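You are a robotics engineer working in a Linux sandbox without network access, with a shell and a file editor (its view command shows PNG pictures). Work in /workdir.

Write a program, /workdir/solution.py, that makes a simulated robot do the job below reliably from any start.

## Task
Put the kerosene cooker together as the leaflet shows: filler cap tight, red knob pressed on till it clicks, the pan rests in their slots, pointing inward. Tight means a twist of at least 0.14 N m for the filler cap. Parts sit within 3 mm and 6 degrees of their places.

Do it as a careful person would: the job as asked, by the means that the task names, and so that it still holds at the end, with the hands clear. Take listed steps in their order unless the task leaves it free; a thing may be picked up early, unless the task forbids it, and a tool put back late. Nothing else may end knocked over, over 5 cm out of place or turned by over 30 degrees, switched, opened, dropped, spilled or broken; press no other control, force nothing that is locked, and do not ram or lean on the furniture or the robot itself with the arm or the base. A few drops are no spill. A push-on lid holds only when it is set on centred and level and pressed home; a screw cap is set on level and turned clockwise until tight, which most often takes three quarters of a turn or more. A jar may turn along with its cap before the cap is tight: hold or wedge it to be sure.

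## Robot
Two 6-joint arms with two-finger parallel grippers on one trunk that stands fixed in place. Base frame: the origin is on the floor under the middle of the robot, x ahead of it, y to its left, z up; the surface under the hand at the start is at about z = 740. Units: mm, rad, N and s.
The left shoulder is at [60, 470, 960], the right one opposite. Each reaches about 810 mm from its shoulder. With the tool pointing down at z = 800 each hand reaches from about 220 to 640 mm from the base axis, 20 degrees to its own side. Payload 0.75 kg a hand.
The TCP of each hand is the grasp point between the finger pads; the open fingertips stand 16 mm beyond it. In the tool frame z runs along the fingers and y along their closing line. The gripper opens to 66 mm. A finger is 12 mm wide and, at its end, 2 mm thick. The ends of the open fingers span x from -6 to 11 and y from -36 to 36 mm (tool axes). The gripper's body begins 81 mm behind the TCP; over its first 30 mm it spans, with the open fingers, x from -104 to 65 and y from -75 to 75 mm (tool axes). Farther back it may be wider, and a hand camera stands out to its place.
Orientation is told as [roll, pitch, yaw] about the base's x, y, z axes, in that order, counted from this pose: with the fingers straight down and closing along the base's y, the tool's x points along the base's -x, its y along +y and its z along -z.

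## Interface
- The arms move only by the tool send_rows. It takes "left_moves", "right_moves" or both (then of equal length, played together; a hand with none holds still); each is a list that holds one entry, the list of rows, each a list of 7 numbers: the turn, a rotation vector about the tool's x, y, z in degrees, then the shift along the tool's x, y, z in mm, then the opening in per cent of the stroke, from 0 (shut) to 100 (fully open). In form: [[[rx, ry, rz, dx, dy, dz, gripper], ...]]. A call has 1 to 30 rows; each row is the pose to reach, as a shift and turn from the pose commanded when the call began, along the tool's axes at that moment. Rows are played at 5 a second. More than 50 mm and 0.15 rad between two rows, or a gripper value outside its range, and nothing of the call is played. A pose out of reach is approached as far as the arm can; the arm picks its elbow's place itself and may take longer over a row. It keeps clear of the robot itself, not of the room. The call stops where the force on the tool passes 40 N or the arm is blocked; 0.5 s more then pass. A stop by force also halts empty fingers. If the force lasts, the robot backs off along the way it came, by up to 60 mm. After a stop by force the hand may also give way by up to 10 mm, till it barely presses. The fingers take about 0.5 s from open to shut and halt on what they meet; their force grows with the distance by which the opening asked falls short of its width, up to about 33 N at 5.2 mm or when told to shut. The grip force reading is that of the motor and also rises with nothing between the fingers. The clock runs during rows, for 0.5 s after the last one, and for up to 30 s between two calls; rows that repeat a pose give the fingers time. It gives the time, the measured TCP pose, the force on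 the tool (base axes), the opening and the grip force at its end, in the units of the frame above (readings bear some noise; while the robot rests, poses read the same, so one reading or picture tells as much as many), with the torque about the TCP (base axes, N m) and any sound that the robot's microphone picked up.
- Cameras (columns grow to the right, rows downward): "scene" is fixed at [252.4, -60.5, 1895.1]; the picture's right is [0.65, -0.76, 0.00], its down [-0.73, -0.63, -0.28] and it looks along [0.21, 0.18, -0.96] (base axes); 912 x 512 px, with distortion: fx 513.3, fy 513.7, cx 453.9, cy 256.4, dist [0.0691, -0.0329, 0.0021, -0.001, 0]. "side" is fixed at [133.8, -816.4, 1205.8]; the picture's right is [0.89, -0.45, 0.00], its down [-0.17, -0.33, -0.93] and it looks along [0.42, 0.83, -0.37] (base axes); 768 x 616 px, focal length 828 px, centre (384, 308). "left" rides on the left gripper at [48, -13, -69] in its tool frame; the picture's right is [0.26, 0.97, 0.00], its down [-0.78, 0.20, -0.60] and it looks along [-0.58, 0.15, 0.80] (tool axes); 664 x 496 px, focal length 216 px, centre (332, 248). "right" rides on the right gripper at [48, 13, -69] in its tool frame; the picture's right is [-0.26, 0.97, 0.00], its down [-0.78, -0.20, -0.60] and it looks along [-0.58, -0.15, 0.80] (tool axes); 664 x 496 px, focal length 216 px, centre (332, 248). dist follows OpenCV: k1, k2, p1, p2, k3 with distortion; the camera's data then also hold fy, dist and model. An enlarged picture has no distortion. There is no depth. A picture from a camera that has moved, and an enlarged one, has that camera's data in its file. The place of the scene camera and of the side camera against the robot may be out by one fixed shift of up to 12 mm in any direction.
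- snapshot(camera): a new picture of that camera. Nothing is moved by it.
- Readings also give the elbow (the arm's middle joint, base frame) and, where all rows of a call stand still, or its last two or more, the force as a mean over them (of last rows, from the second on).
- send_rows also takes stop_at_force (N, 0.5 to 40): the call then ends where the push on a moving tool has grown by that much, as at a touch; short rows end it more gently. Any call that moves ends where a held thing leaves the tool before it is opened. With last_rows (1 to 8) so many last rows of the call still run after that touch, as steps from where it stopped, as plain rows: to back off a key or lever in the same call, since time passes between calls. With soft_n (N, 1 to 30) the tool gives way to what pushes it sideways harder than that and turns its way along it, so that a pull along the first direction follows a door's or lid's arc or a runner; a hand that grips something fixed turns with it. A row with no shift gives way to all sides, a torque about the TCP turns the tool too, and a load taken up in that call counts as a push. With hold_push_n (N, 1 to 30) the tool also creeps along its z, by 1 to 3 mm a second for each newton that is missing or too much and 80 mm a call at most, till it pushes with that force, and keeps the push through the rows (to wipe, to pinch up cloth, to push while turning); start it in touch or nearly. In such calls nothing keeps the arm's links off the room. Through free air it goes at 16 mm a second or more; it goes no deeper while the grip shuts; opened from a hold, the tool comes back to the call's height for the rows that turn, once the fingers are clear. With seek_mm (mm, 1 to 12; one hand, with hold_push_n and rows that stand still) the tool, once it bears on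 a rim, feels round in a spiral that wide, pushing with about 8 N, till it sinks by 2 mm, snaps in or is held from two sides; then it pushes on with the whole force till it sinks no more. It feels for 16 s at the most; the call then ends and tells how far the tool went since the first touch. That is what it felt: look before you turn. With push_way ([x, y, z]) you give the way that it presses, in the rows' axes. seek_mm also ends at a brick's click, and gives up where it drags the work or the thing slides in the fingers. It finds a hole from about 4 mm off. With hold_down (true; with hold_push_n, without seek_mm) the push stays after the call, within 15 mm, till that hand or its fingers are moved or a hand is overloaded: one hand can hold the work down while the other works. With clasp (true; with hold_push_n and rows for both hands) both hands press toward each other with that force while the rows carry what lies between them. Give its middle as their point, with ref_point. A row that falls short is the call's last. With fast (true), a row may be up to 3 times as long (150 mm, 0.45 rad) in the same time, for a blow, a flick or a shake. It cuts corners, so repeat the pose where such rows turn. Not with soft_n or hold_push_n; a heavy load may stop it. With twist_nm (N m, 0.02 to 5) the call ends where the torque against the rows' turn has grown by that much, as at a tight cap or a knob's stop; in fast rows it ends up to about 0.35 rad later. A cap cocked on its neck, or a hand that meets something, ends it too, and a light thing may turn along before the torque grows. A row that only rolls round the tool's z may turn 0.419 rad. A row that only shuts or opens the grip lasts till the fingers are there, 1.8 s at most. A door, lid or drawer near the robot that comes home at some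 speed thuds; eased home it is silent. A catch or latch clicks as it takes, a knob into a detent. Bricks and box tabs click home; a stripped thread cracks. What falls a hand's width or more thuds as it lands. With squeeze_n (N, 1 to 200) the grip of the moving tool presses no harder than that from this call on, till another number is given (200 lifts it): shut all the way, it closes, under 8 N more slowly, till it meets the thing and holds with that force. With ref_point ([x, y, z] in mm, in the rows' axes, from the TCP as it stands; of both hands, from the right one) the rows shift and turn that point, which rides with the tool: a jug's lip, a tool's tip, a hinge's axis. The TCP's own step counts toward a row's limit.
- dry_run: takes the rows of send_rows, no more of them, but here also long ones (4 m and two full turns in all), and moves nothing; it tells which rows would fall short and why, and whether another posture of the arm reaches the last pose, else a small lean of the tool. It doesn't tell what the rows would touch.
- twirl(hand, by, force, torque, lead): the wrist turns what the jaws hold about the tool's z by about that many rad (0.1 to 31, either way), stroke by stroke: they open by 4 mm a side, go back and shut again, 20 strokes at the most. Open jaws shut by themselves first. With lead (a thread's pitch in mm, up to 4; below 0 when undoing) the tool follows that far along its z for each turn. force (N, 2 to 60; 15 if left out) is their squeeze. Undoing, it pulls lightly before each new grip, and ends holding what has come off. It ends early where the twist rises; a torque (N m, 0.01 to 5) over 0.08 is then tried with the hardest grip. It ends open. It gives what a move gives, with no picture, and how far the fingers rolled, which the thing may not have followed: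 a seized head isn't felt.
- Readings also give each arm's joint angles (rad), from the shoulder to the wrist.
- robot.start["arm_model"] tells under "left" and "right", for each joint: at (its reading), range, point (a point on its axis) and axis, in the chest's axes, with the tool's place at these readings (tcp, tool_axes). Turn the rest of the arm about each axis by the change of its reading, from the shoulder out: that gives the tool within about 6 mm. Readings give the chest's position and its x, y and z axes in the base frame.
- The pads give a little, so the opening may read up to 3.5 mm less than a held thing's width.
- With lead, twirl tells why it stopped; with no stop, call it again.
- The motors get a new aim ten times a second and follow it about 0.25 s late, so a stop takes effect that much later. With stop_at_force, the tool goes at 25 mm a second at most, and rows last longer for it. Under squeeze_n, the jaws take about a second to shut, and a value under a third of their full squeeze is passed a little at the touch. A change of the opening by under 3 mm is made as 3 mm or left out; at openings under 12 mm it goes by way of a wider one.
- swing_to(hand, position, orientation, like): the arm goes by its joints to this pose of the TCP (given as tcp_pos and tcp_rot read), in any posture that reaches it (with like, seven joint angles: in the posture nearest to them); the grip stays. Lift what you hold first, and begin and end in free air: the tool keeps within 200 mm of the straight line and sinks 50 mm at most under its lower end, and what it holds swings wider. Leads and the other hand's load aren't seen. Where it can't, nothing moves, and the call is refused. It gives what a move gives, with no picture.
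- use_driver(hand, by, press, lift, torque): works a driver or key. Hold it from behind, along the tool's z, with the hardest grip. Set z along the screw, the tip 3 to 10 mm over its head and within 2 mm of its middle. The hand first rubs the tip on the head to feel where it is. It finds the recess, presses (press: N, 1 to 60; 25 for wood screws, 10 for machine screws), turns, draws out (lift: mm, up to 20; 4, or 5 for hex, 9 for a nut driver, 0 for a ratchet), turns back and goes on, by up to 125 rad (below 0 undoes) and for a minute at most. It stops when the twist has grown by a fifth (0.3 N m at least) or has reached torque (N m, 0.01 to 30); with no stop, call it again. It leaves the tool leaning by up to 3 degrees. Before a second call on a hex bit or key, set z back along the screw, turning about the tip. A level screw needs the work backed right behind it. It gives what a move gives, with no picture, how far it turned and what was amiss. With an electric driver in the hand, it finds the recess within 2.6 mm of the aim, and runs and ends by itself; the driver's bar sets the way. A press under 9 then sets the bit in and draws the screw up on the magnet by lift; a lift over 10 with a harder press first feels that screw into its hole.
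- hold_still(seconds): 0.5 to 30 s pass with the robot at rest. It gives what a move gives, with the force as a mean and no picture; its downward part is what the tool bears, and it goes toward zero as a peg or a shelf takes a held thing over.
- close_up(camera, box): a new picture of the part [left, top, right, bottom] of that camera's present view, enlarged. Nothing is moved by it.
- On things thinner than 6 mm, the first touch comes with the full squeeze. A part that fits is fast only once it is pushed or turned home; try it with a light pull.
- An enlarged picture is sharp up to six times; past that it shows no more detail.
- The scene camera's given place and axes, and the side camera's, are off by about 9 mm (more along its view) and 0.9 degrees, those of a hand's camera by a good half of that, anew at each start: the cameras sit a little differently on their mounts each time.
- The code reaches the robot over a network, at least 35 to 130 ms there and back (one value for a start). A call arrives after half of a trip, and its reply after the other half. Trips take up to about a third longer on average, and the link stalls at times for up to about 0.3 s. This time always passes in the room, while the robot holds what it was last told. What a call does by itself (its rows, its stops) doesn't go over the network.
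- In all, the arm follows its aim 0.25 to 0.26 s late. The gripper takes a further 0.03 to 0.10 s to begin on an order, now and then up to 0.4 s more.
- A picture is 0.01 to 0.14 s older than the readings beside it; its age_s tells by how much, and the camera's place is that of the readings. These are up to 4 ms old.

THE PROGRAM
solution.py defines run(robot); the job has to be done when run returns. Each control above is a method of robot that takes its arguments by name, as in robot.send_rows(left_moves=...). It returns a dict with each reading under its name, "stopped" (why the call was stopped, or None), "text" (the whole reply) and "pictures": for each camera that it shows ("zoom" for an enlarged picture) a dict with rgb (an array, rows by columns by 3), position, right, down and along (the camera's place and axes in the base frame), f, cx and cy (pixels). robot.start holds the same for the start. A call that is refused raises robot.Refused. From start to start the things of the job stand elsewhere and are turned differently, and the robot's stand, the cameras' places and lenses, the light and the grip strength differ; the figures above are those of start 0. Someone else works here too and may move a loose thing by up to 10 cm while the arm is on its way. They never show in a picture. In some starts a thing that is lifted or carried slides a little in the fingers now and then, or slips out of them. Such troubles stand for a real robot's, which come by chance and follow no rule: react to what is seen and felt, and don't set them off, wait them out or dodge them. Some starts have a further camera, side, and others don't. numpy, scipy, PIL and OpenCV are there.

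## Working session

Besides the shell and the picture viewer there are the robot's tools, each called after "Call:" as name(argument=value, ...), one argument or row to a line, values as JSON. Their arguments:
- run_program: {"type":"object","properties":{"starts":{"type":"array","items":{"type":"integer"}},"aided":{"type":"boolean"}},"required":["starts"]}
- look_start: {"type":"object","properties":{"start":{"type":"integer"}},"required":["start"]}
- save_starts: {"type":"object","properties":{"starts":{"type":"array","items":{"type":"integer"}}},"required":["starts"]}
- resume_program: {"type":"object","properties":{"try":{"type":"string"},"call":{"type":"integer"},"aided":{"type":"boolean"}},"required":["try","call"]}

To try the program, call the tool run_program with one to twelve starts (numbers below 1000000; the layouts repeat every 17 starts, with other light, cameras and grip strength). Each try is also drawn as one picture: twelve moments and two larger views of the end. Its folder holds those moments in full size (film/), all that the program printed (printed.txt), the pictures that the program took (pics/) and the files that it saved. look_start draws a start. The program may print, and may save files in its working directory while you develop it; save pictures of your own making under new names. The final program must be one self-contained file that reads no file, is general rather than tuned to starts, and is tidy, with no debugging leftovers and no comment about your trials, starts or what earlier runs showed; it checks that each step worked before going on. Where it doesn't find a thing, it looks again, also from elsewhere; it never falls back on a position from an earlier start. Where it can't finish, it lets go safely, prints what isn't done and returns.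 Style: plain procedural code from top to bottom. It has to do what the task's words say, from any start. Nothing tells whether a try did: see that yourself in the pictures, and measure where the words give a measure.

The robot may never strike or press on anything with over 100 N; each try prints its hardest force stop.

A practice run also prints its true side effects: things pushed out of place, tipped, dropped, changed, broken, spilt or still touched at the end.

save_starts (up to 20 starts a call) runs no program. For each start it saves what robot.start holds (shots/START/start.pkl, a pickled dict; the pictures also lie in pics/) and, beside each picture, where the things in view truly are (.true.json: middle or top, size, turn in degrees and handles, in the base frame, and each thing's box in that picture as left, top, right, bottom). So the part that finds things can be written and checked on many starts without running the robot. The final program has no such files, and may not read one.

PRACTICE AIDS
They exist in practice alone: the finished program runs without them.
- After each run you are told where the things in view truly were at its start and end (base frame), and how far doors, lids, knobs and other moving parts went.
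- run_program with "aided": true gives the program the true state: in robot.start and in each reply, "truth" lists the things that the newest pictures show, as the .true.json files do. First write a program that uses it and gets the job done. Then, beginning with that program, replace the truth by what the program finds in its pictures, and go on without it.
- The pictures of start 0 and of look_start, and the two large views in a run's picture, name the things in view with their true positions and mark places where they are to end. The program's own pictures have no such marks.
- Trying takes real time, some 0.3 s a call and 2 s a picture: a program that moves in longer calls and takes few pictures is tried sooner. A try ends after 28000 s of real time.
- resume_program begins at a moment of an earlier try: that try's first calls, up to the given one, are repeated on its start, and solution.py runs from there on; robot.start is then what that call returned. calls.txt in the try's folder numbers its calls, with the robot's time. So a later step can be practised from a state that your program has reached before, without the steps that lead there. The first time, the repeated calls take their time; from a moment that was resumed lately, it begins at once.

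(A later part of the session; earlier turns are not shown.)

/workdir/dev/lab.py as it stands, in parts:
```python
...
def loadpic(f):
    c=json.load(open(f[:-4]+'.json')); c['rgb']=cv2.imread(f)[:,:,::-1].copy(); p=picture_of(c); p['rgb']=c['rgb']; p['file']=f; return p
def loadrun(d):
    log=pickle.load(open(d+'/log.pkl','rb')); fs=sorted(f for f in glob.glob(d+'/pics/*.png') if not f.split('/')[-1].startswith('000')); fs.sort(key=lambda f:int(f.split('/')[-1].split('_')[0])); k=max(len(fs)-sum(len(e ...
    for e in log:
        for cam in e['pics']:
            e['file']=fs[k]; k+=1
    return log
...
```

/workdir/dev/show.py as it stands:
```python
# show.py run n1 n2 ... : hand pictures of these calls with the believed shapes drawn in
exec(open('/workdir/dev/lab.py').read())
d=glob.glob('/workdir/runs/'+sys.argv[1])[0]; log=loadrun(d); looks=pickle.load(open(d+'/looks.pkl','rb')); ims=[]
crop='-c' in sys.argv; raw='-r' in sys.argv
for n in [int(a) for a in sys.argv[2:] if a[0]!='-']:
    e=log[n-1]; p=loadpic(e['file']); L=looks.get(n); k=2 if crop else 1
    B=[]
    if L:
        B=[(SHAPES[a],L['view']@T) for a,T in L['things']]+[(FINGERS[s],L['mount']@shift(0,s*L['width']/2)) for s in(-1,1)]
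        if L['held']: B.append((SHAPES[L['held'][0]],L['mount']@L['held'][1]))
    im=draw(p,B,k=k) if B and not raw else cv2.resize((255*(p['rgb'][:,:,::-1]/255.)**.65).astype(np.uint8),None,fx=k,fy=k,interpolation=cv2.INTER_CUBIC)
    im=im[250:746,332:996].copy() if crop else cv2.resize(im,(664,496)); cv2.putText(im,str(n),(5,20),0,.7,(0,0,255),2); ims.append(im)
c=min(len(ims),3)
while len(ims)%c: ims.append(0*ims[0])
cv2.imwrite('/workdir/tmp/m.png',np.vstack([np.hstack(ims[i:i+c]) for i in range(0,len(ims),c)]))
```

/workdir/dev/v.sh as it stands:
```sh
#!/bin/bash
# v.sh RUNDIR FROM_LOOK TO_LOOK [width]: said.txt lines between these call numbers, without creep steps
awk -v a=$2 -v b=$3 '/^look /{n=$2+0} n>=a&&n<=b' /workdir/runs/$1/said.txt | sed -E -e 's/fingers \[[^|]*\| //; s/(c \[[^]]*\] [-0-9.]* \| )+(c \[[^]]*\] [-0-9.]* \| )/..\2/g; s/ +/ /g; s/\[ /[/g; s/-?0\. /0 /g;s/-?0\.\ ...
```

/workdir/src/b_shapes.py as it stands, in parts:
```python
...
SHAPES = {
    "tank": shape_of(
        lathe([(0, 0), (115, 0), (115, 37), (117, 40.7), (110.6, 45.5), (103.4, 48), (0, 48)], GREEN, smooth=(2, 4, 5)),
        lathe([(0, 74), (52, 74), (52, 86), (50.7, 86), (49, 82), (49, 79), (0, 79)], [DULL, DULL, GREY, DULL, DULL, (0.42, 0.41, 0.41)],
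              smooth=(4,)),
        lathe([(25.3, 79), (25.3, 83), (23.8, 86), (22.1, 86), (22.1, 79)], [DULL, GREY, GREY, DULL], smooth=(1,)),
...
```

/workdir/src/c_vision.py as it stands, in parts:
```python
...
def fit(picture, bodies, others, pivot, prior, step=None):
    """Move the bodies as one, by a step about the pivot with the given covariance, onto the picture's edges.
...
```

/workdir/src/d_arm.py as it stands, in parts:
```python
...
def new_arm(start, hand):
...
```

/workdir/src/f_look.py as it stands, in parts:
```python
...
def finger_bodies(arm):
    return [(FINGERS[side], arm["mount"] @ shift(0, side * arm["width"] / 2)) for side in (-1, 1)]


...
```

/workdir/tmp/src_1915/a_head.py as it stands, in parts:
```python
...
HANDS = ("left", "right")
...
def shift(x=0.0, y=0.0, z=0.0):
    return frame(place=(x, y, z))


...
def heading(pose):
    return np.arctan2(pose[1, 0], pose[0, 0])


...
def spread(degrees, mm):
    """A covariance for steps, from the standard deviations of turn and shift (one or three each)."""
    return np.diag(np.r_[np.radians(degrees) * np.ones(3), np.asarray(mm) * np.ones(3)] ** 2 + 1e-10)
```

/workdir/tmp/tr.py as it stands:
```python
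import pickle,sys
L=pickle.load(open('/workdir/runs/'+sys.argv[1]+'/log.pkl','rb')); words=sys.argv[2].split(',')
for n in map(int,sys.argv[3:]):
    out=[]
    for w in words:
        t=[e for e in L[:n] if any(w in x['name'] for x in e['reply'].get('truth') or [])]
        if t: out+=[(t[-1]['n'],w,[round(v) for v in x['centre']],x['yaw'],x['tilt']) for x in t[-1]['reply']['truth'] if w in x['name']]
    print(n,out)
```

```bash
cd /workdir && cat > tmp/fing3.py <<'E'
exec(open('/workdir/dev/lab.py').read())
for d in sorted(glob.glob('/workdir/runs/031_start*'))[int(sys.argv[1])::2]:
    L=pickle.load(open(d+'/looks.pkl','rb')); log=loadrun(d)
    s=int(d.split('start')[1]); st=pickle.load(open(f'/workdir/shots/{s%17}/start.pkl','rb'))
    for h in HANDS:
        ns=[n for n in sorted(L) if L[n]['hand']==h and not L[n]['held']]
        if not ns: continue
        arm=new_arm(st,h); o=d[-11:]+' '+h[0]; ests=[]
        for n in [0]+ns[:9]:
            if n: l=L[n]; p=loadpic(log[n-1]['file']); arm['width']=l['width']; others=[(SHAPES[k],l['view']@T) for k,T in l['things']]
            else: p=loadpic(d+'/pics/000_%s.png'%h); others=[]
            r=fit(p,finger_bodies(arm),others,arm['mount']@shift(z=-70),arm['mount doubt'])
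            q=r['share'].min()
            if q>.6: arm['mount']=r['change']@arm['mount']
            if q>.8: arm['mount doubt']=inv(inv(arm['mount doubt'])+.2*r['gained'])+spread(.03,.15)
            ests.append((q,arm['width'],inv(arm['mount'])[:3,3]))
        print(o,ests[-1][2].round(1),' '.join('w%d %.2f:%.1f'%(w,q,norm(p-ests[-1][2])) for q,w,p in ests),flush=True)
E
python3 tmp/fing3.py 0 > tmp/a.txt & python3 tmp/fing3.py 1 > tmp/b.txt; wait; cat tmp/a.txt tmp/b.txt
```

```text
/031_start0 l [ 48.2 -11.6 -70.2] w66 0.75:1.0 w39 0.93:0.3 w39 0.91:0.3 w39 0.97:0.4 w40 0.95:0.2 w40 0.51:0.2 w40 0.55:0.2 w40 0.68:0.2 w40 0.93:0.1 w40 0.85:0.0
/031_start0 r [ 55.6  11.2 -77.9] w66 0.49:12.7 w39 0.40:12.7 w39 0.38:12.7 w39 0.39:12.7 w40 0.81:1.3 w66 0.86:0.2 w66 0.91:0.1 w66 0.93:0.1 w66 0.93:0.1 w66 0.78:0.0
031_start11 l [ 42.9 -12.1 -73.7] w66 0.51:7.0 w40 0.60:9.5 w40 0.58:9.5 w40 0.81:0.8 w40 0.71:0.6 w17 0.67:0.4 w17 0.66:0.3 w17 0.64:0.2 w17 0.64:0.1 w17 0.70:0.0
031_start11 r [ 50.7   9.6 -70.6] w66 0.61:0.8 w49 0.75:0.8 w49 0.95:0.6 w49 0.95:0.6 w49 0.97:0.6 w49 0.99:0.6 w49 0.71:0.4 w49 0.71:0.1 w50 0.72:0.1 w49 0.74:0.0
031_start14 l [ 43.3 -10.9 -58.6] w66 0.42:12.1 w40 0.76:7.9 w40 0.75:7.4 w40 0.74:9.9 w18 0.66:2.2 w17 0.64:0.6 w17 0.70:0.6 w17 0.67:0.7 w17 0.66:0.0 w17 0.56:0.0
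031_start14 r [ 48.6   7.8 -62.1] w66 0.65:0.9 w49 0.94:0.4 w49 0.98:0.3 w49 1.00:0.3 w49 0.88:0.2 w49 0.91:0.1 w49 0.88:0.1 w49 0.86:0.0 w49 0.88:0.0 w49 0.87:0.0
031_start16 l [ 46.3 -16.1 -73.8] w66 0.69:1.6 w40 0.85:1.3 w40 0.85:1.0 w40 0.84:0.9 w40 0.86:0.7 w40 0.87:0.6 w40 0.93:0.5 w40 0.71:0.3 w40 0.65:0.0 w40 0.59:0.0
031_start16 r [ 47.   13.7 -68.5] w66 0.55:0.0 w40 0.46:0.0 w40 0.43:0.0 w40 0.58:0.0 w40 0.50:0.0 w18 0.22:0.0 w18 0.17:0.0 w18 0.18:0.0 w18 0.20:0.0 w18 0.15:0.0
/031_start3 l [ 41.4  -7.8 -62.5] w65 0.26:10.8 w40 0.20:10.8 w40 0.54:10.8 w40 0.48:10.8 w40 0.47:10.8 w40 0.87:0.4 w40 0.78:0.3 w40 0.82:0.6 w40 0.76:0.3 w40 0.77:0.0
/031_start3 r [ 43.5   7.4 -59.7] w65 0.63:0.4 w40 0.79:1.4 w40 0.70:0.5 w40 0.75:0.9 w18 0.58:0.9 w18 0.56:0.9 w18 0.58:0.9 w18 0.56:0.9 w40 0.72:1.0 w50 0.98:0.0
/031_start6 l [ 42.5 -12.9 -66. ] w66 0.62:1.1 w40 0.68:1.1 w40 0.96:0.6 w40 0.96:0.3 w40 0.95:0.2 w40 0.95:0.2 w40 0.77:0.2 w40 0.81:0.1 w40 0.92:0.1 w40 0.96:0.0
/031_start6 r [ 46.3  10.1 -70.8] w66 0.51:4.4 w40 0.50:4.4 w40 0.55:4.4 w40 0.67:1.0 w40 0.89:0.4 w17 0.58:0.4 w17 0.59:0.4 w17 0.61:0.3 w17 0.58:0.3 w39 0.79:0.0
/031_start1 l [ 55.8 -15.1 -70.4] w65 0.74:1.0 w40 0.89:1.0 w40 0.84:0.8 w40 0.87:0.7 w40 0.88:0.7 w18 0.68:0.5 w18 0.73:0.3 w17 0.82:0.2 w17 0.83:0.1 w17 0.84:0.0
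/031_start1 r [ 44.7  10.1 -63.5] w65 0.68:0.7 w50 0.91:0.8 w50 0.94:0.6 w50 0.92:0.6 w50 0.94:0.5 w49 0.72:0.6 w37 0.87:0.5 w37 0.94:0.5 w37 0.97:0.6 w65 0.80:0.0
031_start12 l [ 49.1 -10.4 -71.9] w66 0.10:3.0 w39 0.93:0.6 w39 0.92:0.6 w39 0.97:0.6 w39 0.99:0.6 w39 0.98:0.5 w40 0.86:0.2 w40 0.76:0.2 w40 0.70:0.2 w40 0.76:0.0
031_start12 r [ 42.6  14.4 -64.8] w66 0.90:0.4 w39 0.67:0.3 w39 0.56:0.3 w39 0.79:0.2 w18 0.49:0.2 w18 0.50:0.2 w18 0.55:0.2 w17 0.53:0.2 w17 0.60:0.2 w17 0.63:0.0
031_start15 r [ 51.8  13.8 -76.4] w65 0.63:0.9 w49 0.95:0.7 w49 0.99:0.5 w49 1.00:0.4 w49 0.81:0.4 w49 0.89:0.5 w49 0.95:0.5 w49 0.94:0.2 w49 0.91:0.0 w49 0.94:0.0
/031_start2 l [ 50.   -7.4 -71.3] w66 0.69:1.3 w39 0.90:0.4 w39 0.96:0.4 w39 0.94:0.3 w39 0.94:0.3 w40 0.91:0.2 w40 0.91:0.2 w40 0.93:0.2 w40 0.92:0.2 w40 0.92:0.0
/031_start2 r [ 43.7  13.3 -68.6] w66 0.68:1.1 w39 0.70:0.9 w39 0.78:0.8 w39 0.81:0.0 w17 0.48:0.0 w17 0.52:0.0 w17 0.53:0.0 w17 0.54:0.0 w17 0.51:0.0 w17 0.51:0.0
/031_start5 l [ 47.6  -9.4 -67.7] w65 0.74:1.3 w40 0.98:0.4 w40 0.94:0.3 w40 0.99:0.2 w40 0.93:0.3 w40 0.72:0.1 w40 0.69:0.2 w40 0.71:0.1 w18 0.61:0.1 w18 0.60:0.0
/031_start5 r [ 53.3   9.3 -77.9] w65 0.40:10.8 w40 0.79:2.3 w40 0.74:2.5 w40 0.80:2.3 w40 0.82:0.0 w17 0.39:0.0 w18 0.47:0.0 w17 0.37:0.0 w17 0.37:0.0 w17 0.36:0.0
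/031_start9 l [ 46.3 -16.3 -72. ] w66 0.63:0.2 w66 0.95:0.1 w66 0.97:0.1 w66 0.88:0.0 w66 0.84:0.1 w66 0.92:0.1 w66 0.97:0.0 w66 0.91:0.0 w66 0.92:0.0 w66 0.93:0.0
/031_start9 r [ 45.2  14.6 -67.6] w66 0.85:0.7 w17 0.68:0.7 w17 0.72:0.8 w17 0.49:0.8 w16 0.83:0.8 w16 0.62:0.8 w16 0.71:0.7 w16 0.72:0.6 w40 0.95:0.2 w40 0.98:0.0
```

```bash
cd /workdir && python3 - <<'E'
import pickle,numpy as np,glob
np.set_printoptions(suppress=True,precision=1,linewidth=200)
for d in sorted(glob.glob('/workdir/runs/031_start*')):
    L=pickle.load(open(d+'/log.pkl','rb')); F=[]
    for e in L:
        if e['name']=='send_rows':
            h='left' if 'left_moves' in e['args'] else 'right'; F.append(e['reply'][h+'_wrist_force']+[e['n']])
    F=np.array(F); print(d[-11:],'z',np.percentile(F[:,2],[0,1,50,90,99,100]),'xy',np.percentile(np.hypot(F[:,0],F[:,1]),[50,90,99,100]),[(int(f[3]),int(f[2])) for f in F if f[2]>15][:14])
E
dev/v.sh 031_start9 0 27 260; dev/v.sh 031_start15 11 60 260
```

```text
/031_start0 z [-8.7 -7.   0.8  3.8  9.9 18.1] xy [ 3.4 14.6 22.5 23.5] [(450, 18)]
/031_start1 z [-9.  -6.5  0.6  3.9 10.  13.8] xy [ 3.6 12.4 18.2 20.9] []
031_start11 z [-7.7 -6.7  1.1 13.8 31.6 36.3] xy [ 4.7 14.  21.4 23. ] [(202, 15), (444, 15), (445, 19), (446, 21), (447, 23), (448, 28), (449, 27), (471, 16), (472, 17), (473, 18), (474, 19), (475, 21), (477, 22), (478, 24)]
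031_start12 z [-8.3 -7.   0.6  3.6  8.7 16.6] xy [ 3.9 13.4 21.3 22.9] [(239, 16)]
031_start14 z [-8.6 -6.8  3.8 19.7 26.3 33.1] xy [ 5.3 13.2 20.3 24.2] [(663, 17), (665, 15), (666, 18), (667, 19), (668, 22), (669, 22), (671, 21), (672, 23), (673, 23), (674, 26), (675, 25), (676, 30), (677, 29), (678, 32)]
031_start15 z [-6.2 -6.   2.1  6.7 10.3 10.8] xy [ 4.2 11.5 15.4 16.3] []
031_start16 z [-8.2 -6.7  0.7  4.2 13.7 30.5] xy [ 3.  15.1 22.3 23.9] [(403, 16), (407, 19), (408, 19), (409, 17), (411, 22), (412, 30), (472, 15)]
/031_start2 z [-8.1 -6.6  1.1  5.1 18.  29.4] xy [ 3.5 12.3 20.8 24. ] [(213, 18), (214, 17), (215, 19), (216, 19), (217, 26), (218, 26), (219, 29), (220, 28)]
/031_start3 z [-11.5  -7.8   0.8   4.    9.2  12.5] xy [ 2.8 11.6 20.6 25.2] []
/031_start5 z [-9.1 -6.9  0.2  3.4  9.4 13.8] xy [ 4.2 13.8 21.7 25.8] []
/031_start6 z [-7.7 -6.5  0.4  3.7  8.3 17.1] xy [ 4.  15.3 19.8 25.1] [(225, 17)]
/031_start9 z [-7.3 -6.5  0.3  4.8 33.3 39.6] xy [ 3.6 12.7 23.1 25.3] [(503, 15), (504, 16), (511, 17), (512, 24), (513, 26), (514, 30), (515, 32), (516, 34), (517, 39), (630, 16), (631, 20), (632, 24), (633, 25), (634, 26)]

tank 0.67 | ring 0.61 [473. 350] | cap 0.74 [323. -214.] | knob 0.72 [355. -347.] | narrow sleeve 0.59 [433. -368.] | spreader 0.58 [265. -307.] | wide sleeve 0.52 [535. -354.] | drum 0.39 [423. -215.] | spare wide sleeve 0.18 [704. 219.] | rest 1 0.64 [267. 3
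CHECKPOINT 13 | 
drag total 3.8 1915 | 
==== move drum right [480 -522.] | 
look 16 | tank 10 0.58 1543 [0.2 1.9 -0.2 4. -29.3 -0.9] | drum 1 0.85 1049 [0.1 -0.1 0 -0.1 -0.8 2.2] | 
look 18 | tank 10 0.54 1359 [0 0 -0.1 -0.5 0.7 -1.8] | drum 1 0.72 1023 [0.3 0.1 0 -0.3 0.1 0.9] | miss [1.3 1.2 1.3] 0.4 | 
look 21 | tank 10 0.56 884 [0.1 0.1 0 -0.4 0.4 -0.9] | drum 1 0.64 1191 [0.1 0.2 0 0.6 -0.7 0.5] | miss [0.8 0.3 2.1] 0.3 | width 2.4 | 
look 24 | grip 0.73 [-0.3 0.2 -1.1 0.7 -2.2 0.6] | tank 10 0.54 1624 [-0.1 -0.2 -0.1 -0.3 0.2 -1.1] | SOUND 26 heard thud | STOP 26 stopped in row 16 (right hand): the held thing left the tool; the commanded pose is now the measured one | 
TROUBLE 26 the right arm stopped: stopped in row 16 (right hand): the held thing left the tool; the commanded pose is now the measured one | 
tank 0.68 | 
look 15 | tank 10 0.76 803 [-1.9 4.1 1.2 11.7 -11.7 -2.3] | cap 1 0.54 304 [0 0 0 1.5 0.5 0.1] | 
look 18 | tank 10 0.85 952 [0 -0.1 -0.1 0.8 0.1 1.2] | cap 1 0.63 321 [0 0 0 -0.6 -0.8 1.1] | miss [0.4 -2.1 -1.8] 0.6 | 
look 20 | tank 10 0.80 616 [-0.1 0.1 -0.1 0.3 0 -0.8] | cap 1 0.82 377 [0.1 0 0 -0.4 0 1.4] | miss [-0.4 -0.9 -1.3] 0.3 | width 32.6 | 
look 23 | grip 0.79 [0.5 0 0 -0.1 -0.3 0.2] | tank 10 0.79 884 [-0.1 -0.1 0 -0.2 0.4 -1.1] | STOP 24 stopped in row 4 (right hand): the held thing left the tool; the commanded pose is now the measured one | 
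TROUBLE 24 the right arm stopped: stopped in row 4 (right hand): the held thing left the tool; the commanded pose is now the measured one | 
tank 0.62 | cap 0.49 [355. -230] | 
CHECKPOINT 34 | 
drag total 3.3 172 | 
==== mount cap right 2.0 tilt 0 | 
look 38 | tank 10 0.75 1001 [0.1 0 0.1 -0.3 -0.1 0.6] | cap 1 0.77 274 [0 0 0 -1.5 -0.2 0.3] | 
look 40 | tank 10 0.64 1012 [0 -0.1 0.1 0.1 0.1 -0.2] | cap 1 0.68 330 [0 0 0 -0.3 0 0.6] | miss [0 0 0.8] 0.2 | 
look 42 | tank 10 0.67 939 [0 0 -0.1 0.1 0.1 -0.4] | cap 1 0.71 373 [0 0 0 0.1 0.1 0.1] | miss [-0.4 0.1 0.7] 0.1 | width 33.0 | 
look 45 | grip 0.68 [0 1.8 0 -0.3 -0.4 0.2] | tank 10 0.66 785 [0 -0.1 0.1 -0.2 0 0.5] | 
look 47 | grip 0.70 [0 0.1 0 0 0 0 ] | tank 10 0.74 1283 [0 0.1 0 -0.1 0 -0.7] | slid -1.1 | 
look 49 | grip 0.74 [0 0.1 0 0 0 0 ] | tank 10 0.69 1844 [0.1 0 -0.1 0 -0.4 0.9] | slid -1.1 | 
look 51 | grip 0.57 [0 0 0 0 0 0] | knob 9 0.76 461 [0.1 0.6 -0.1 0.4 -1. 3.7] | tank 1 0.72 3891 [0.4 0 0.3 -1.4 1.4 -0.3] | 
look 54 | grip 0.60 [0 -0.1 0 0 0 -0.1] | knob 9 0.66 342 [-0.1 0 0.1 0.6 -0.2 0.4] | tank 1 0.70 3592 [0 -0.1 0 -0.4 -0.5 -0.4] | miss [0.1 -0.1 -0.4] 0.2 | ..c [-0.7 -1. -5.8] 8.7 | 
```

```bash
cd /workdir && python3 tmp/tr.py 031_start15 cap 22 24 34 45 54 70 140 170; python3 tmp/tr.py 031_start9 drum 22 24 30 135; python3 dev/show.py 031_start15 45 54; grep -a -A3 '^look 54' runs/031_start15/said.txt | cut -c1-700
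```

```text
22 [(22, 'cap', [365, -288, 772], -179.0, 0)]
24 [(24, 'cap', [345, -235, 749], -143.0, 180)]
34 [(34, 'cap', [345, -235, 749], -143.0, 180)]
45 [(45, 'cap', [346, -236, 773], -143.0, 179)]
54 [(54, 'cap', [335, -21, 841], -81.0, 178)]
70 [(70, 'cap', [336, -22, 837], -80.0, 179)]
140 [(140, 'cap', [337, -19, 832], -80.0, 180)]
170 [(170, 'cap', [268, -100, 749], -141.0, 180)]
22 [(22, 'drum', [441, -235, 780], -49.0, 0)]
24 [(24, 'drum', [438, -236, 809], -50.0, 0)]
30 [(30, 'drum', [461, -438, 788], -164.0, 90)]
135 [(135, 'drum', [461, -438, 788], -164.0, 90)]
look 54 | grip 0.60 [ 0.  -0.1  0.  -0.  -0.  -0.1] | knob 9 0.66 342 [-0.1  0.   0.1  0.6 -0.2  0.4] | tank 1 0.70 3592 [ 0.  -0.1 -0.  -0.4 -0.5 -0.4] | miss [ 0.1 -0.1 -0.4] 0.2 | c [  0.1  -0.1 -14.9] 2.7 | c [  0.8   0.4 -11.5] -0.4 | c [ 0.3 -0.2 -8.8] 1.4 | c [-0.5 -0.9 -7.7] 2.5 | c [-0.5 -0.8 -6.8] 4.7 | c [-0.6 -0.9 -6.8] 4.1 | c [-0.6 -0.9 -6.8] 6.7 | c [-0.6 -0.9 -6.7] 5.8 | c [-0.6 -0.9 -6.7] 5.8 | c [-0.3 -0.7 -6.5] 6.0 | c [-0.3 -0.6 -6.5] 6.8 | c [-0.3 -0.5 -6.4] 8.7 | c [-0.6 -0.8 -5.8] 10.8 | c [-0.7 -1.  -5.8] 8.7 | 
look 68 | grip 0.60 [-0.   0.2 -0.  -0.1  0.  -0.1] | knob 9 0.65 324 [-0.   0.1 -0.   0.6  0.   0.4] | tank 1 0.71 3410 [-0.1 -0.  -0.  -0.8 -0.4 -0.4] | 
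above 5.8 [([336.0, -21.0, 832.0], -80.0, 180, [823.0, 841.0])] | 
look 72 | grip 0.63 [-0.   0.1  0.   0.1 -0.  -0.1] | knob 9 0.61 342 [-0.   0.  -0.  -0.2 -0.3  0.2] | tank 1 0.73 3479 [ 0.  -0.   0.  -0.1  0.7 -0.2] | miss [0.3 0.9 2.6] 0.5 | 
```

View /workdir/tmp/m.png

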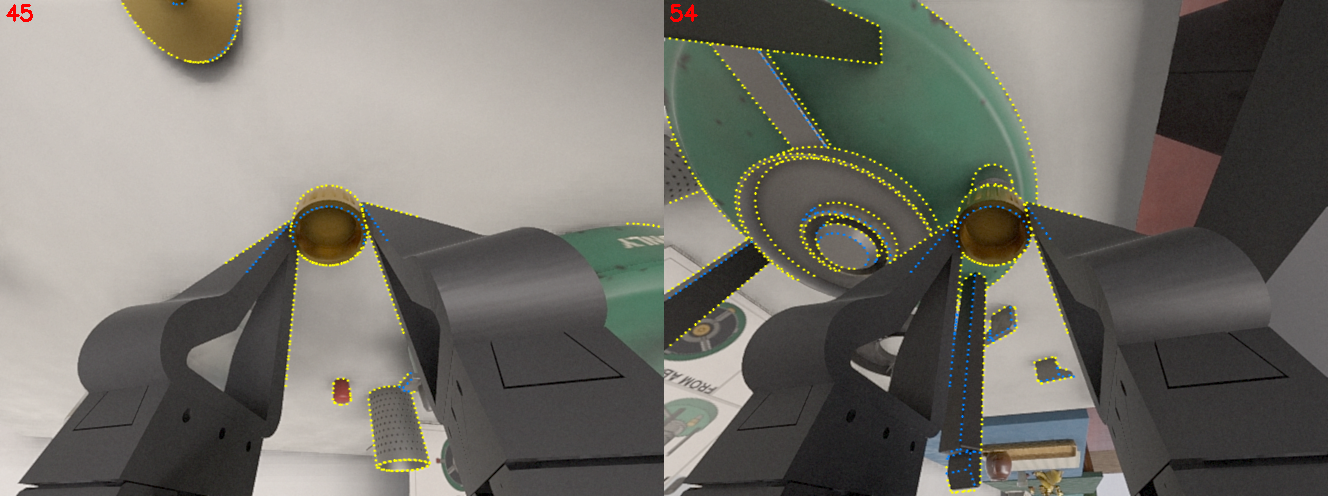

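```bash
cd /workdir && dev/v.sh 031_start14 540 660 230 | grep -a -v '^$' | head -70; python3 tmp/tr.py 031_start14 'rest,ring' 526 571 615 629 643
```

```text
look 540 | grip 0.84 [1.4 2.5 -0.7 4.6 1.1 -0.4] | tank 10 0.19 449 [-0.3 0.1 0.9 -1.5 4.2 -0.6] | 
look 542 | grip 0.83 [0 -0.2 0.1 0.1 0 0 ] | tank 10 0.47 855 [-0.2 -0.1 0.8 0.2 1.8 -2.6] | slid 0.8 | 
look 544 | grip 0.77 [0.1 -0.1 0.1 0 0 0 ] | tank 10 0.39 880 [0.1 0 0.1 0.1 -1.1 0.1] | slid 0.8 | 
look 546 | grip 0.72 [0.3 -0.1 -0.1 0.4 0 0 ] | tank 9 0.44 959 [0.1 0.1 -0.1 1.6 0.8 -0.2] | ring 1 0.78 1556 [0.1 0 0.1 -1.9 -1.1 -1.5] | 
look 549 | grip 0.81 [0.4 -0.1 0.1 0.1 0 -0.1] | tank 9 0.55 789 [0 0.2 0 0.5 0.2 0.1] | ring 1 0.77 1657 [0.1 0 0.1 -0.1 0 -0.5] | miss [-0.5 1.6 0.2] 0.5 | 
look 551 | grip 0.81 [0.1 0 0.1 0 0 0 ] | tank 9 0.53 738 [0 0.1 0 0 0 -0.1] | ring 1 0.73 1583 [0.1 0 0.1 0 0 0.2] | miss [0.9 0.8 0.3] 0.4 | ..c [-0.1 -0.8 2. ] 2.8 | 
look 567 | grip 0.67 [0.1 -0.1 0.1 0.1 0.1 0 ] | tank 9 0.49 879 [-0.1 0.1 -0.1 0.5 0.7 0.2] | ring 1 0.67 1296 [-0.1 -0.1 0 -0.1 -0.4 -0.7] | 
above -2.5 [] | 
look 571 | tank 9 0.45 1352 [0.1 0 -0.1 -0.3 -0.4 0.1] | ring 1 0.74 2350 [0 -0.2 0.1 0 0 -0.1] | measure 0.89 [0.3 -0.1 -1.2 -0.2 0.2 -0.3] | 
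SEATED rest 1 [0.3 -0.1 -1.2 -0.2 0.2 -0.3] | 
CHECKPOINT 571 | 
==== mount rest 2 left 3.1 tilt 8 | 
look 574 | tank 10 0.58 1017 [-0.4 -0.7 0.6 -5.3 -4.2 -1.7] | rest 2 1 0.69 360 [-0.1 0 0.2 0.9 0.1 0.5] | nose [0.68, 0.65] | 
look 576 | tank 10 0.61 664 [-0.1 -0.1 0.2 -0.8 -0.6 -0.1] | rest 2 1 0.68 389 [0 0.1 -0.2 0.5 0.4 -0.4] | miss [-0.4 2.2 -0.7] 0.2 | 
look 578 | tank 10 0.70 506 [-0.2 -0.2 0.2 -0.8 -0.6 -0.5] | rest 2 1 0.60 440 [0 0.1 -0.1 -0.5 0 -0.5] | miss [-1.6 -0.3 -0.3] 0.4 | width 9.2 | 
look 581 | grip 0.89 [0.8 0.9 0.8 2.5 0.5 0 ] | tank 10 0.45 30 [0 -0.1 0 -0.1 0.1 -0.2] | 
look 583 | grip 0.90 [-0.1 -0.1 -0.1 0 0 0 ] | tank 10 0.46 57 [0 -0.1 0 -0.2 0.1 -0.3] | slid -1.1 | 
look 585 | grip 0.87 [0 0 -0.1 0 0 0 ] | tank 10 0.51 352 [0.1 0.2 0.1 -0.1 -0.6 0.8] | slid -1.0 | 
look 587 | grip 0.67 [0.2 0.3 -0.1 0 -0.1 0 ] | tank 8 0.51 570 [0.7 0.1 0 -1.2 -2.7 1.3] | ring 2 0.81 1478 [0 0.1 0 0.4 0.3 0 ] | 
look 590 | grip 0.72 [0.2 0.2 0.1 0.1 0.1 -0.1] | tank 8 0.63 479 [0.2 0.1 0 0.6 -0.6 0.2] | ring 2 0.83 1299 [0 0.1 0 -0.2 0 -0.5] | miss [-0.2 1.2 2.6] 0.1 | 
look 594 | grip 0.71 [0.1 0 0.1 0 0 0 ] | tank 8 0.70 441 [0 0 0 -0.8 0.1 0 ] | ring 2 0.77 1212 [0 0 0.1 0.2 0 -0.1] | miss [-0.6 -0.8 2.1] 0.4 | ..c [0.5 0.5 0.5] 1.7 | 
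look 611 | grip 0.79 [0 -0.2 0 -0.1 0 0 ] | tank 8 0.62 485 [0.1 0 0 -0.1 -0.3 -0.3] | ring 2 0.73 1316 [0 0.1 0.1 0 0.1 -0.1] | 
above -0.9 [] | 
look 615 | tank 8 0.50 1174 [0.2 0 -0.1 -0.5 1. 0.2] | ring 2 0.68 2538 [-0.1 0 0.3 0.3 -0.1 0 ] | measure 0.76 [0.7 0.5 0.2 -0.2 -0.2 -1.5] | 
SEATED rest 2 [0.7 0.5 0.2 -0.2 -0.2 -1.5] | 
CHECKPOINT 615 | 
==== mount rest 3 left 3.8 tilt 8 | 
look 618 | tank 10 0.38 1232 [-0.2 -0.1 -0.3 -2.3 -2.3 -3.9] | rest 3 1 0.41 340 [-0.1 0 0.5 1.5 1. 0.1] | nose [0.35, 0.47] | 
TROUBLE 618 the rest 3 points the other way | 
tank 0.44 | 
CHECKPOINT 629 | 
==== mount rest 3 left 4.7 tilt 16 | 
look 633 | tank 10 0.52 920 [0.7 -0.3 0 0.4 1.5 -1.4] | rest 3 1 0.45 290 [-0.2 0.1 0.4 1.6 2.4 0.6] | nose [0.44, 0.55] | 
TROUBLE 633 the rest 3 points the other way | 
tank 0.38 | 
CHECKPOINT 643 | 
==== mount rest 3 left 3.5 tilt 8 | 
look 648 | tank 10 0.44 1108 [-0.2 0.7 0.7 1.9 0.5 -0.7] | rest 3 1 0.43 320 [0 0 -0.3 -2.4 0.5 -0.6] | nose [0.44, 0.47] | 
look 650 | tank 10 0.44 412 [-0.3 0.1 0 -0.3 0.5 0.8] | rest 3 1 0.41 387 [0.1 0 -0.5 1.1 -1.2 0.3] | miss [0.4 1.1 -3.4] 0.5 | 
look 652 | tank 10 0.22 340 [0.1 -0.1 -0.1 0.1 -1.1 1.1] | rest 3 1 0.42 431 [0.1 0 -0.4 0.3 0.2 -0.5] | miss [-0.8 0.2 -0.3] 0.4 | width 9.2 | 
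look 655 | grip 0.73 [0.7 -0.4 0.4 -0.1 0.3 0.5] | tank 10 0.33 429 [-0.2 0.1 0 -0.2 0 0.5] | 
look 657 | grip 0.74 [0 -0.1 0 0 0 0.1] | tank 10 0.53 1943 [-0.3 0.2 0.3 1.5 -0.2 0.1] | slid -0.2 | 
look 659 | grip 0.73 [0.1 0 0 0 0 0 ] | tank 10 0.41 3829 [0.2 0.1 0.2 -0.1 1.4 -1.5] | slid -0.1 | 
526 [(526, 'rest', [306, 378, 757], 77.0, 0), (526, 'rest', [255, 205, 757], 8.0, 0), (526, 'rest', [337, 241, 757], -128.0, 0), (526, 'ring', [336, 42, 914], 100.0, 0)]
571 [(571, 'rest', [306, 378, 757], 77.0, 0), (571, 'rest', [255, 205, 757], 8.0, 0), (571, 'rest', [298, 86, 926], 129.0, 0), (571, 'ring', [336, 42, 914], 100.0, 0)]
615 [(615, 'rest', [395, 51, 926], 10.0, 0), (615, 'rest', [255, 205, 757], 8.0, 0), (615, 'rest', [299, 86, 926], 129.0, 0), (615, 'ring', [336, 41, 914], 100.0, 0)]
629 [(629, 'rest', [395, 51, 926], 10.0, 0), (629, 'rest', [255, 205, 757], 8.0, 0), (629, 'rest', [299, 86, 926], 129.0, 0), (629, 'ring', [336, 41, 914], 100.0, 0)]
643 [(643, 'rest', [395, 51, 926], 10.0, 0), (643, 'rest', [255, 205, 757], 8.0, 0), (643, 'rest', [299, 86, 926], 129.0, 0), (643, 'ring', [336, 41, 914], 100.0, 0)]
```

```bash
cd /workdir && python3 - <<'E'
exec(open('/workdir/dev/lab.py').read())
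S=pickle.load(open('/workdir/runs/031_start14/states.pkl','rb'))
for n in (615,629,643,964):
    if n in S:
        print(n,[(t['name'],t['pose'][:2,3].round(),round(np.degrees(heading(t['pose'])))) for t in S[n]['things'].values() if t['kind'] in('tank','ring','rest') and t['pose'] is not None])
E
python3 dev/show.py 031_start14 618 633 648 661
```

```text
615 [('tank', array([333.,  42.]), -140), ('ring', array([333.,  41.]), -141), ('rest 1', array([296.,  86.]), 128), ('rest 2', array([391.,  50.]), 10), ('rest 3', array([253., 208.]), 8)]
629 [('tank', array([332.,  44.]), -139), ('ring', array([332.,  43.]), -140), ('rest 1', array([294.,  89.]), 128), ('rest 2', array([390.,  53.]), 10), ('rest 3', array([254., 207.]), -173)]
643 [('tank', array([333.,  44.]), -18), ('ring', array([333.,  45.]), -19), ('rest 1', array([314., -11.]), -110), ('rest 2', array([295.,  89.]), 131), ('rest 3', array([252., 208.]), 7)]
```

View /workdir/tmp/m.png

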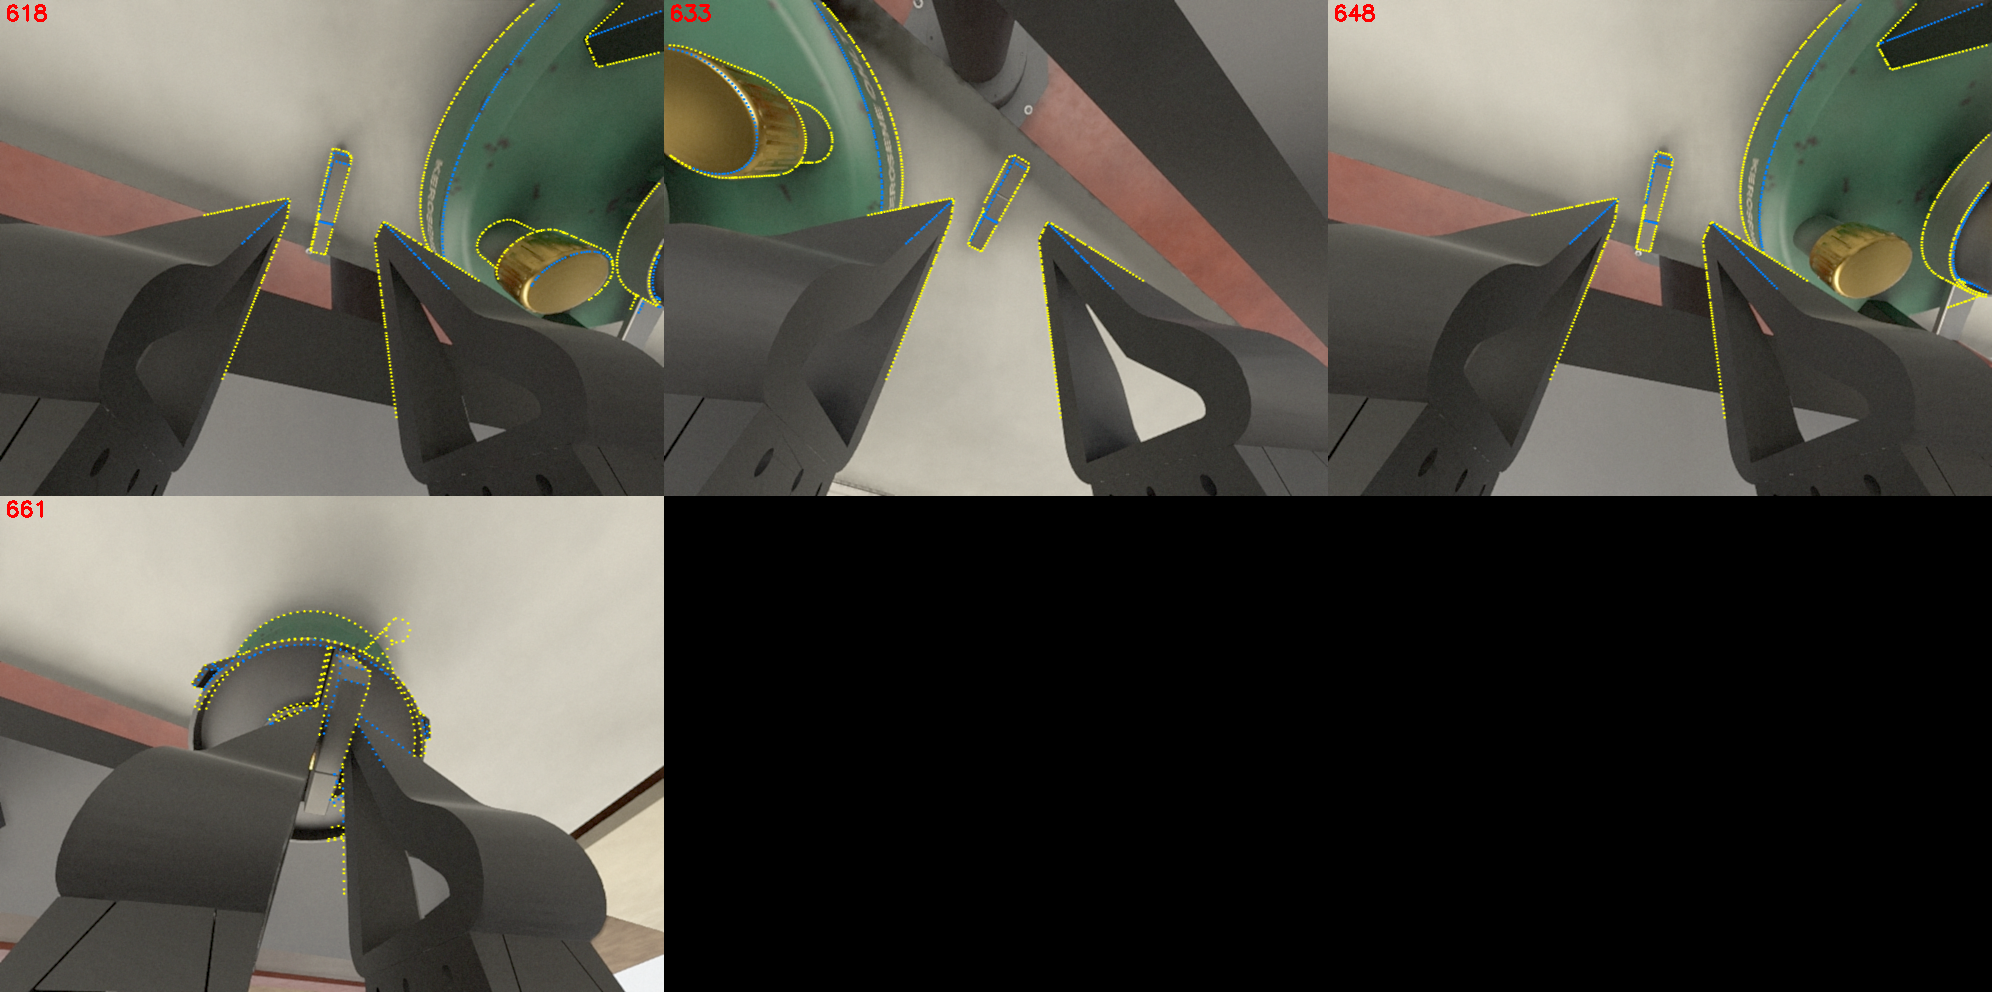

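```bash
cd /workdir && awk '/^look /{n=$2+0} n>=385&&n<=415' runs/031_start16/said.txt | sed -E 's/fingers \[[^|]*\| //; s/ +/ /g; s/\[ /[/g' | cut -c1-1100; python3 tmp/tr.py 031_start16 knob 385 395 400 405 410 415; echo; awk '/^look /{n=$2+0} n>=195&&n<=223' runs/031_start2/said.txt | sed -E 's/fingers \[[^|]*\| //; s/ +/ /g; s/\[ /[/g' | cut -c1-1100;  python3 tmp/tr.py 031_start2 knob 200 205 210 213 216 220 223
```

```text
look 415 | narrow sleeve 8 0.00 0 [0. 0. 0. 0. 0. 0.] | tank 2 0.20 1133 [2.1 0.6 -5.3 -14.4 15.4 -4.9] | tank 2 0.30 876 [2.1 0.6 -5.3 -11.7 26.9 -2.9] | 
TROUBLE 415 the tank is not where it was | 
tank 0.59 | 
CHECKPOINT 426 | 
drag total -0.6 0 | 
==== mount knob right 1.9 tilt 0 | 
385 [(385, 'knob', [491, -158, 814], 141.0, 0)]
395 [(395, 'knob', [492, -159, 814], 141.0, 1)]
400 [(400, 'knob', [492, -158, 814], 141.0, 4)]
405 [(405, 'knob', [492, -159, 814], -157.0, 0)]
410 [(410, 'knob', [492, -159, 814], -157.0, 0)]
415 [(415, 'knob', [466, -163, 814], -152.0, 0)]

look 197 | grip 0.68 [-0. 0.1 0. 0.5 -0.1 0. ] | narrow sleeve 8 0.65 826 [0. 0. 0.2 -0.3 0.6 -0.2] | tank 2 0.69 1215 [0. -0. -0.6 1.2 -1.8 0.3] | 
above 0.3 [] | c [0.8 -0.5 -9.3] 2.1 | c [-0.3 0.4 -8.1] 3.1 | c [0.9 0.8 -5.4] 1.9 | c [-0.4 -0.7 -4.4] 3.0 | c [0.2 0.3 -2.1] 3.2 | c [-0.5 0.6 -1.1] 2.8 | c [0.7 0.6 2.2] 2.2 | press [5.0, 2.5, 12.4] [2.5 1.4 -0. ] | press [0.3, -1.5, 9.2] [1.6 0.9 -0.2] | press [-0.8, 0.5, 10.3] [1.8 1.4 0.9] | press [0.1, -0.6, 13.1] [1.8 1.4 1. ] | press [-0.2, -0.6, 18.2] [1.7 1.5 1.1] | press [-0.7, 0.3, 17.8] [1.7 1.5 1.1] | press [0.3, 0.4, 19.3] [1.7 1.6 1.1] | press [-0.8, -0.5, 19.8] [1.8 1.6 1.1] | press [5.4, 2.4, 26.8] [1.7 1.7 1.3] | press [1.2, 0.6, 26.0] [1.6 1.6 1.2] | press [-1.0, 0.0, 29.4] [1.4 1.4 1.3] | SOUND 220 heard snap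 | press [-1.7, -0.8, 28.5] [1.5 1.5 1.6] | 
look 223 | narrow sleeve 8 0.72 1241 [-0.1 -0. -0.1 -0. -0.3 -0.2] | tank 2 0.63 1987 [0. 0. 0.3 0.4 0.9 0.1] | measure 0.84 [-0.3 -0.1 -0. -0.7 -0.1 -1.4] | 
SEATED knob [-0.3 -0.1 -0. -0.7 -0.1 -1.4] | 
CHECKPOINT 223 | 
drag total -0.6 0 | 
==== mount narrow sleeve right 1.9 tilt 8 | 
200 [(200, 'knob', [474, -259, 814], 69.0, 0)]
205 [(205, 'knob', [474, -259, 814], 69.0, 0)]
210 [(210, 'knob', [473, -259, 815], 68.0, 4)]
213 [(213, 'knob', [473, -259, 814], 68.0, 6)]
216 [(216, 'knob', [473, -259, 814], 68.0, 6)]
220 [(220, 'knob', [473, -259, 813], 68.0, 4)]
223 [(223, 'knob', [474, -259, 813], 68.0, 0)]
```

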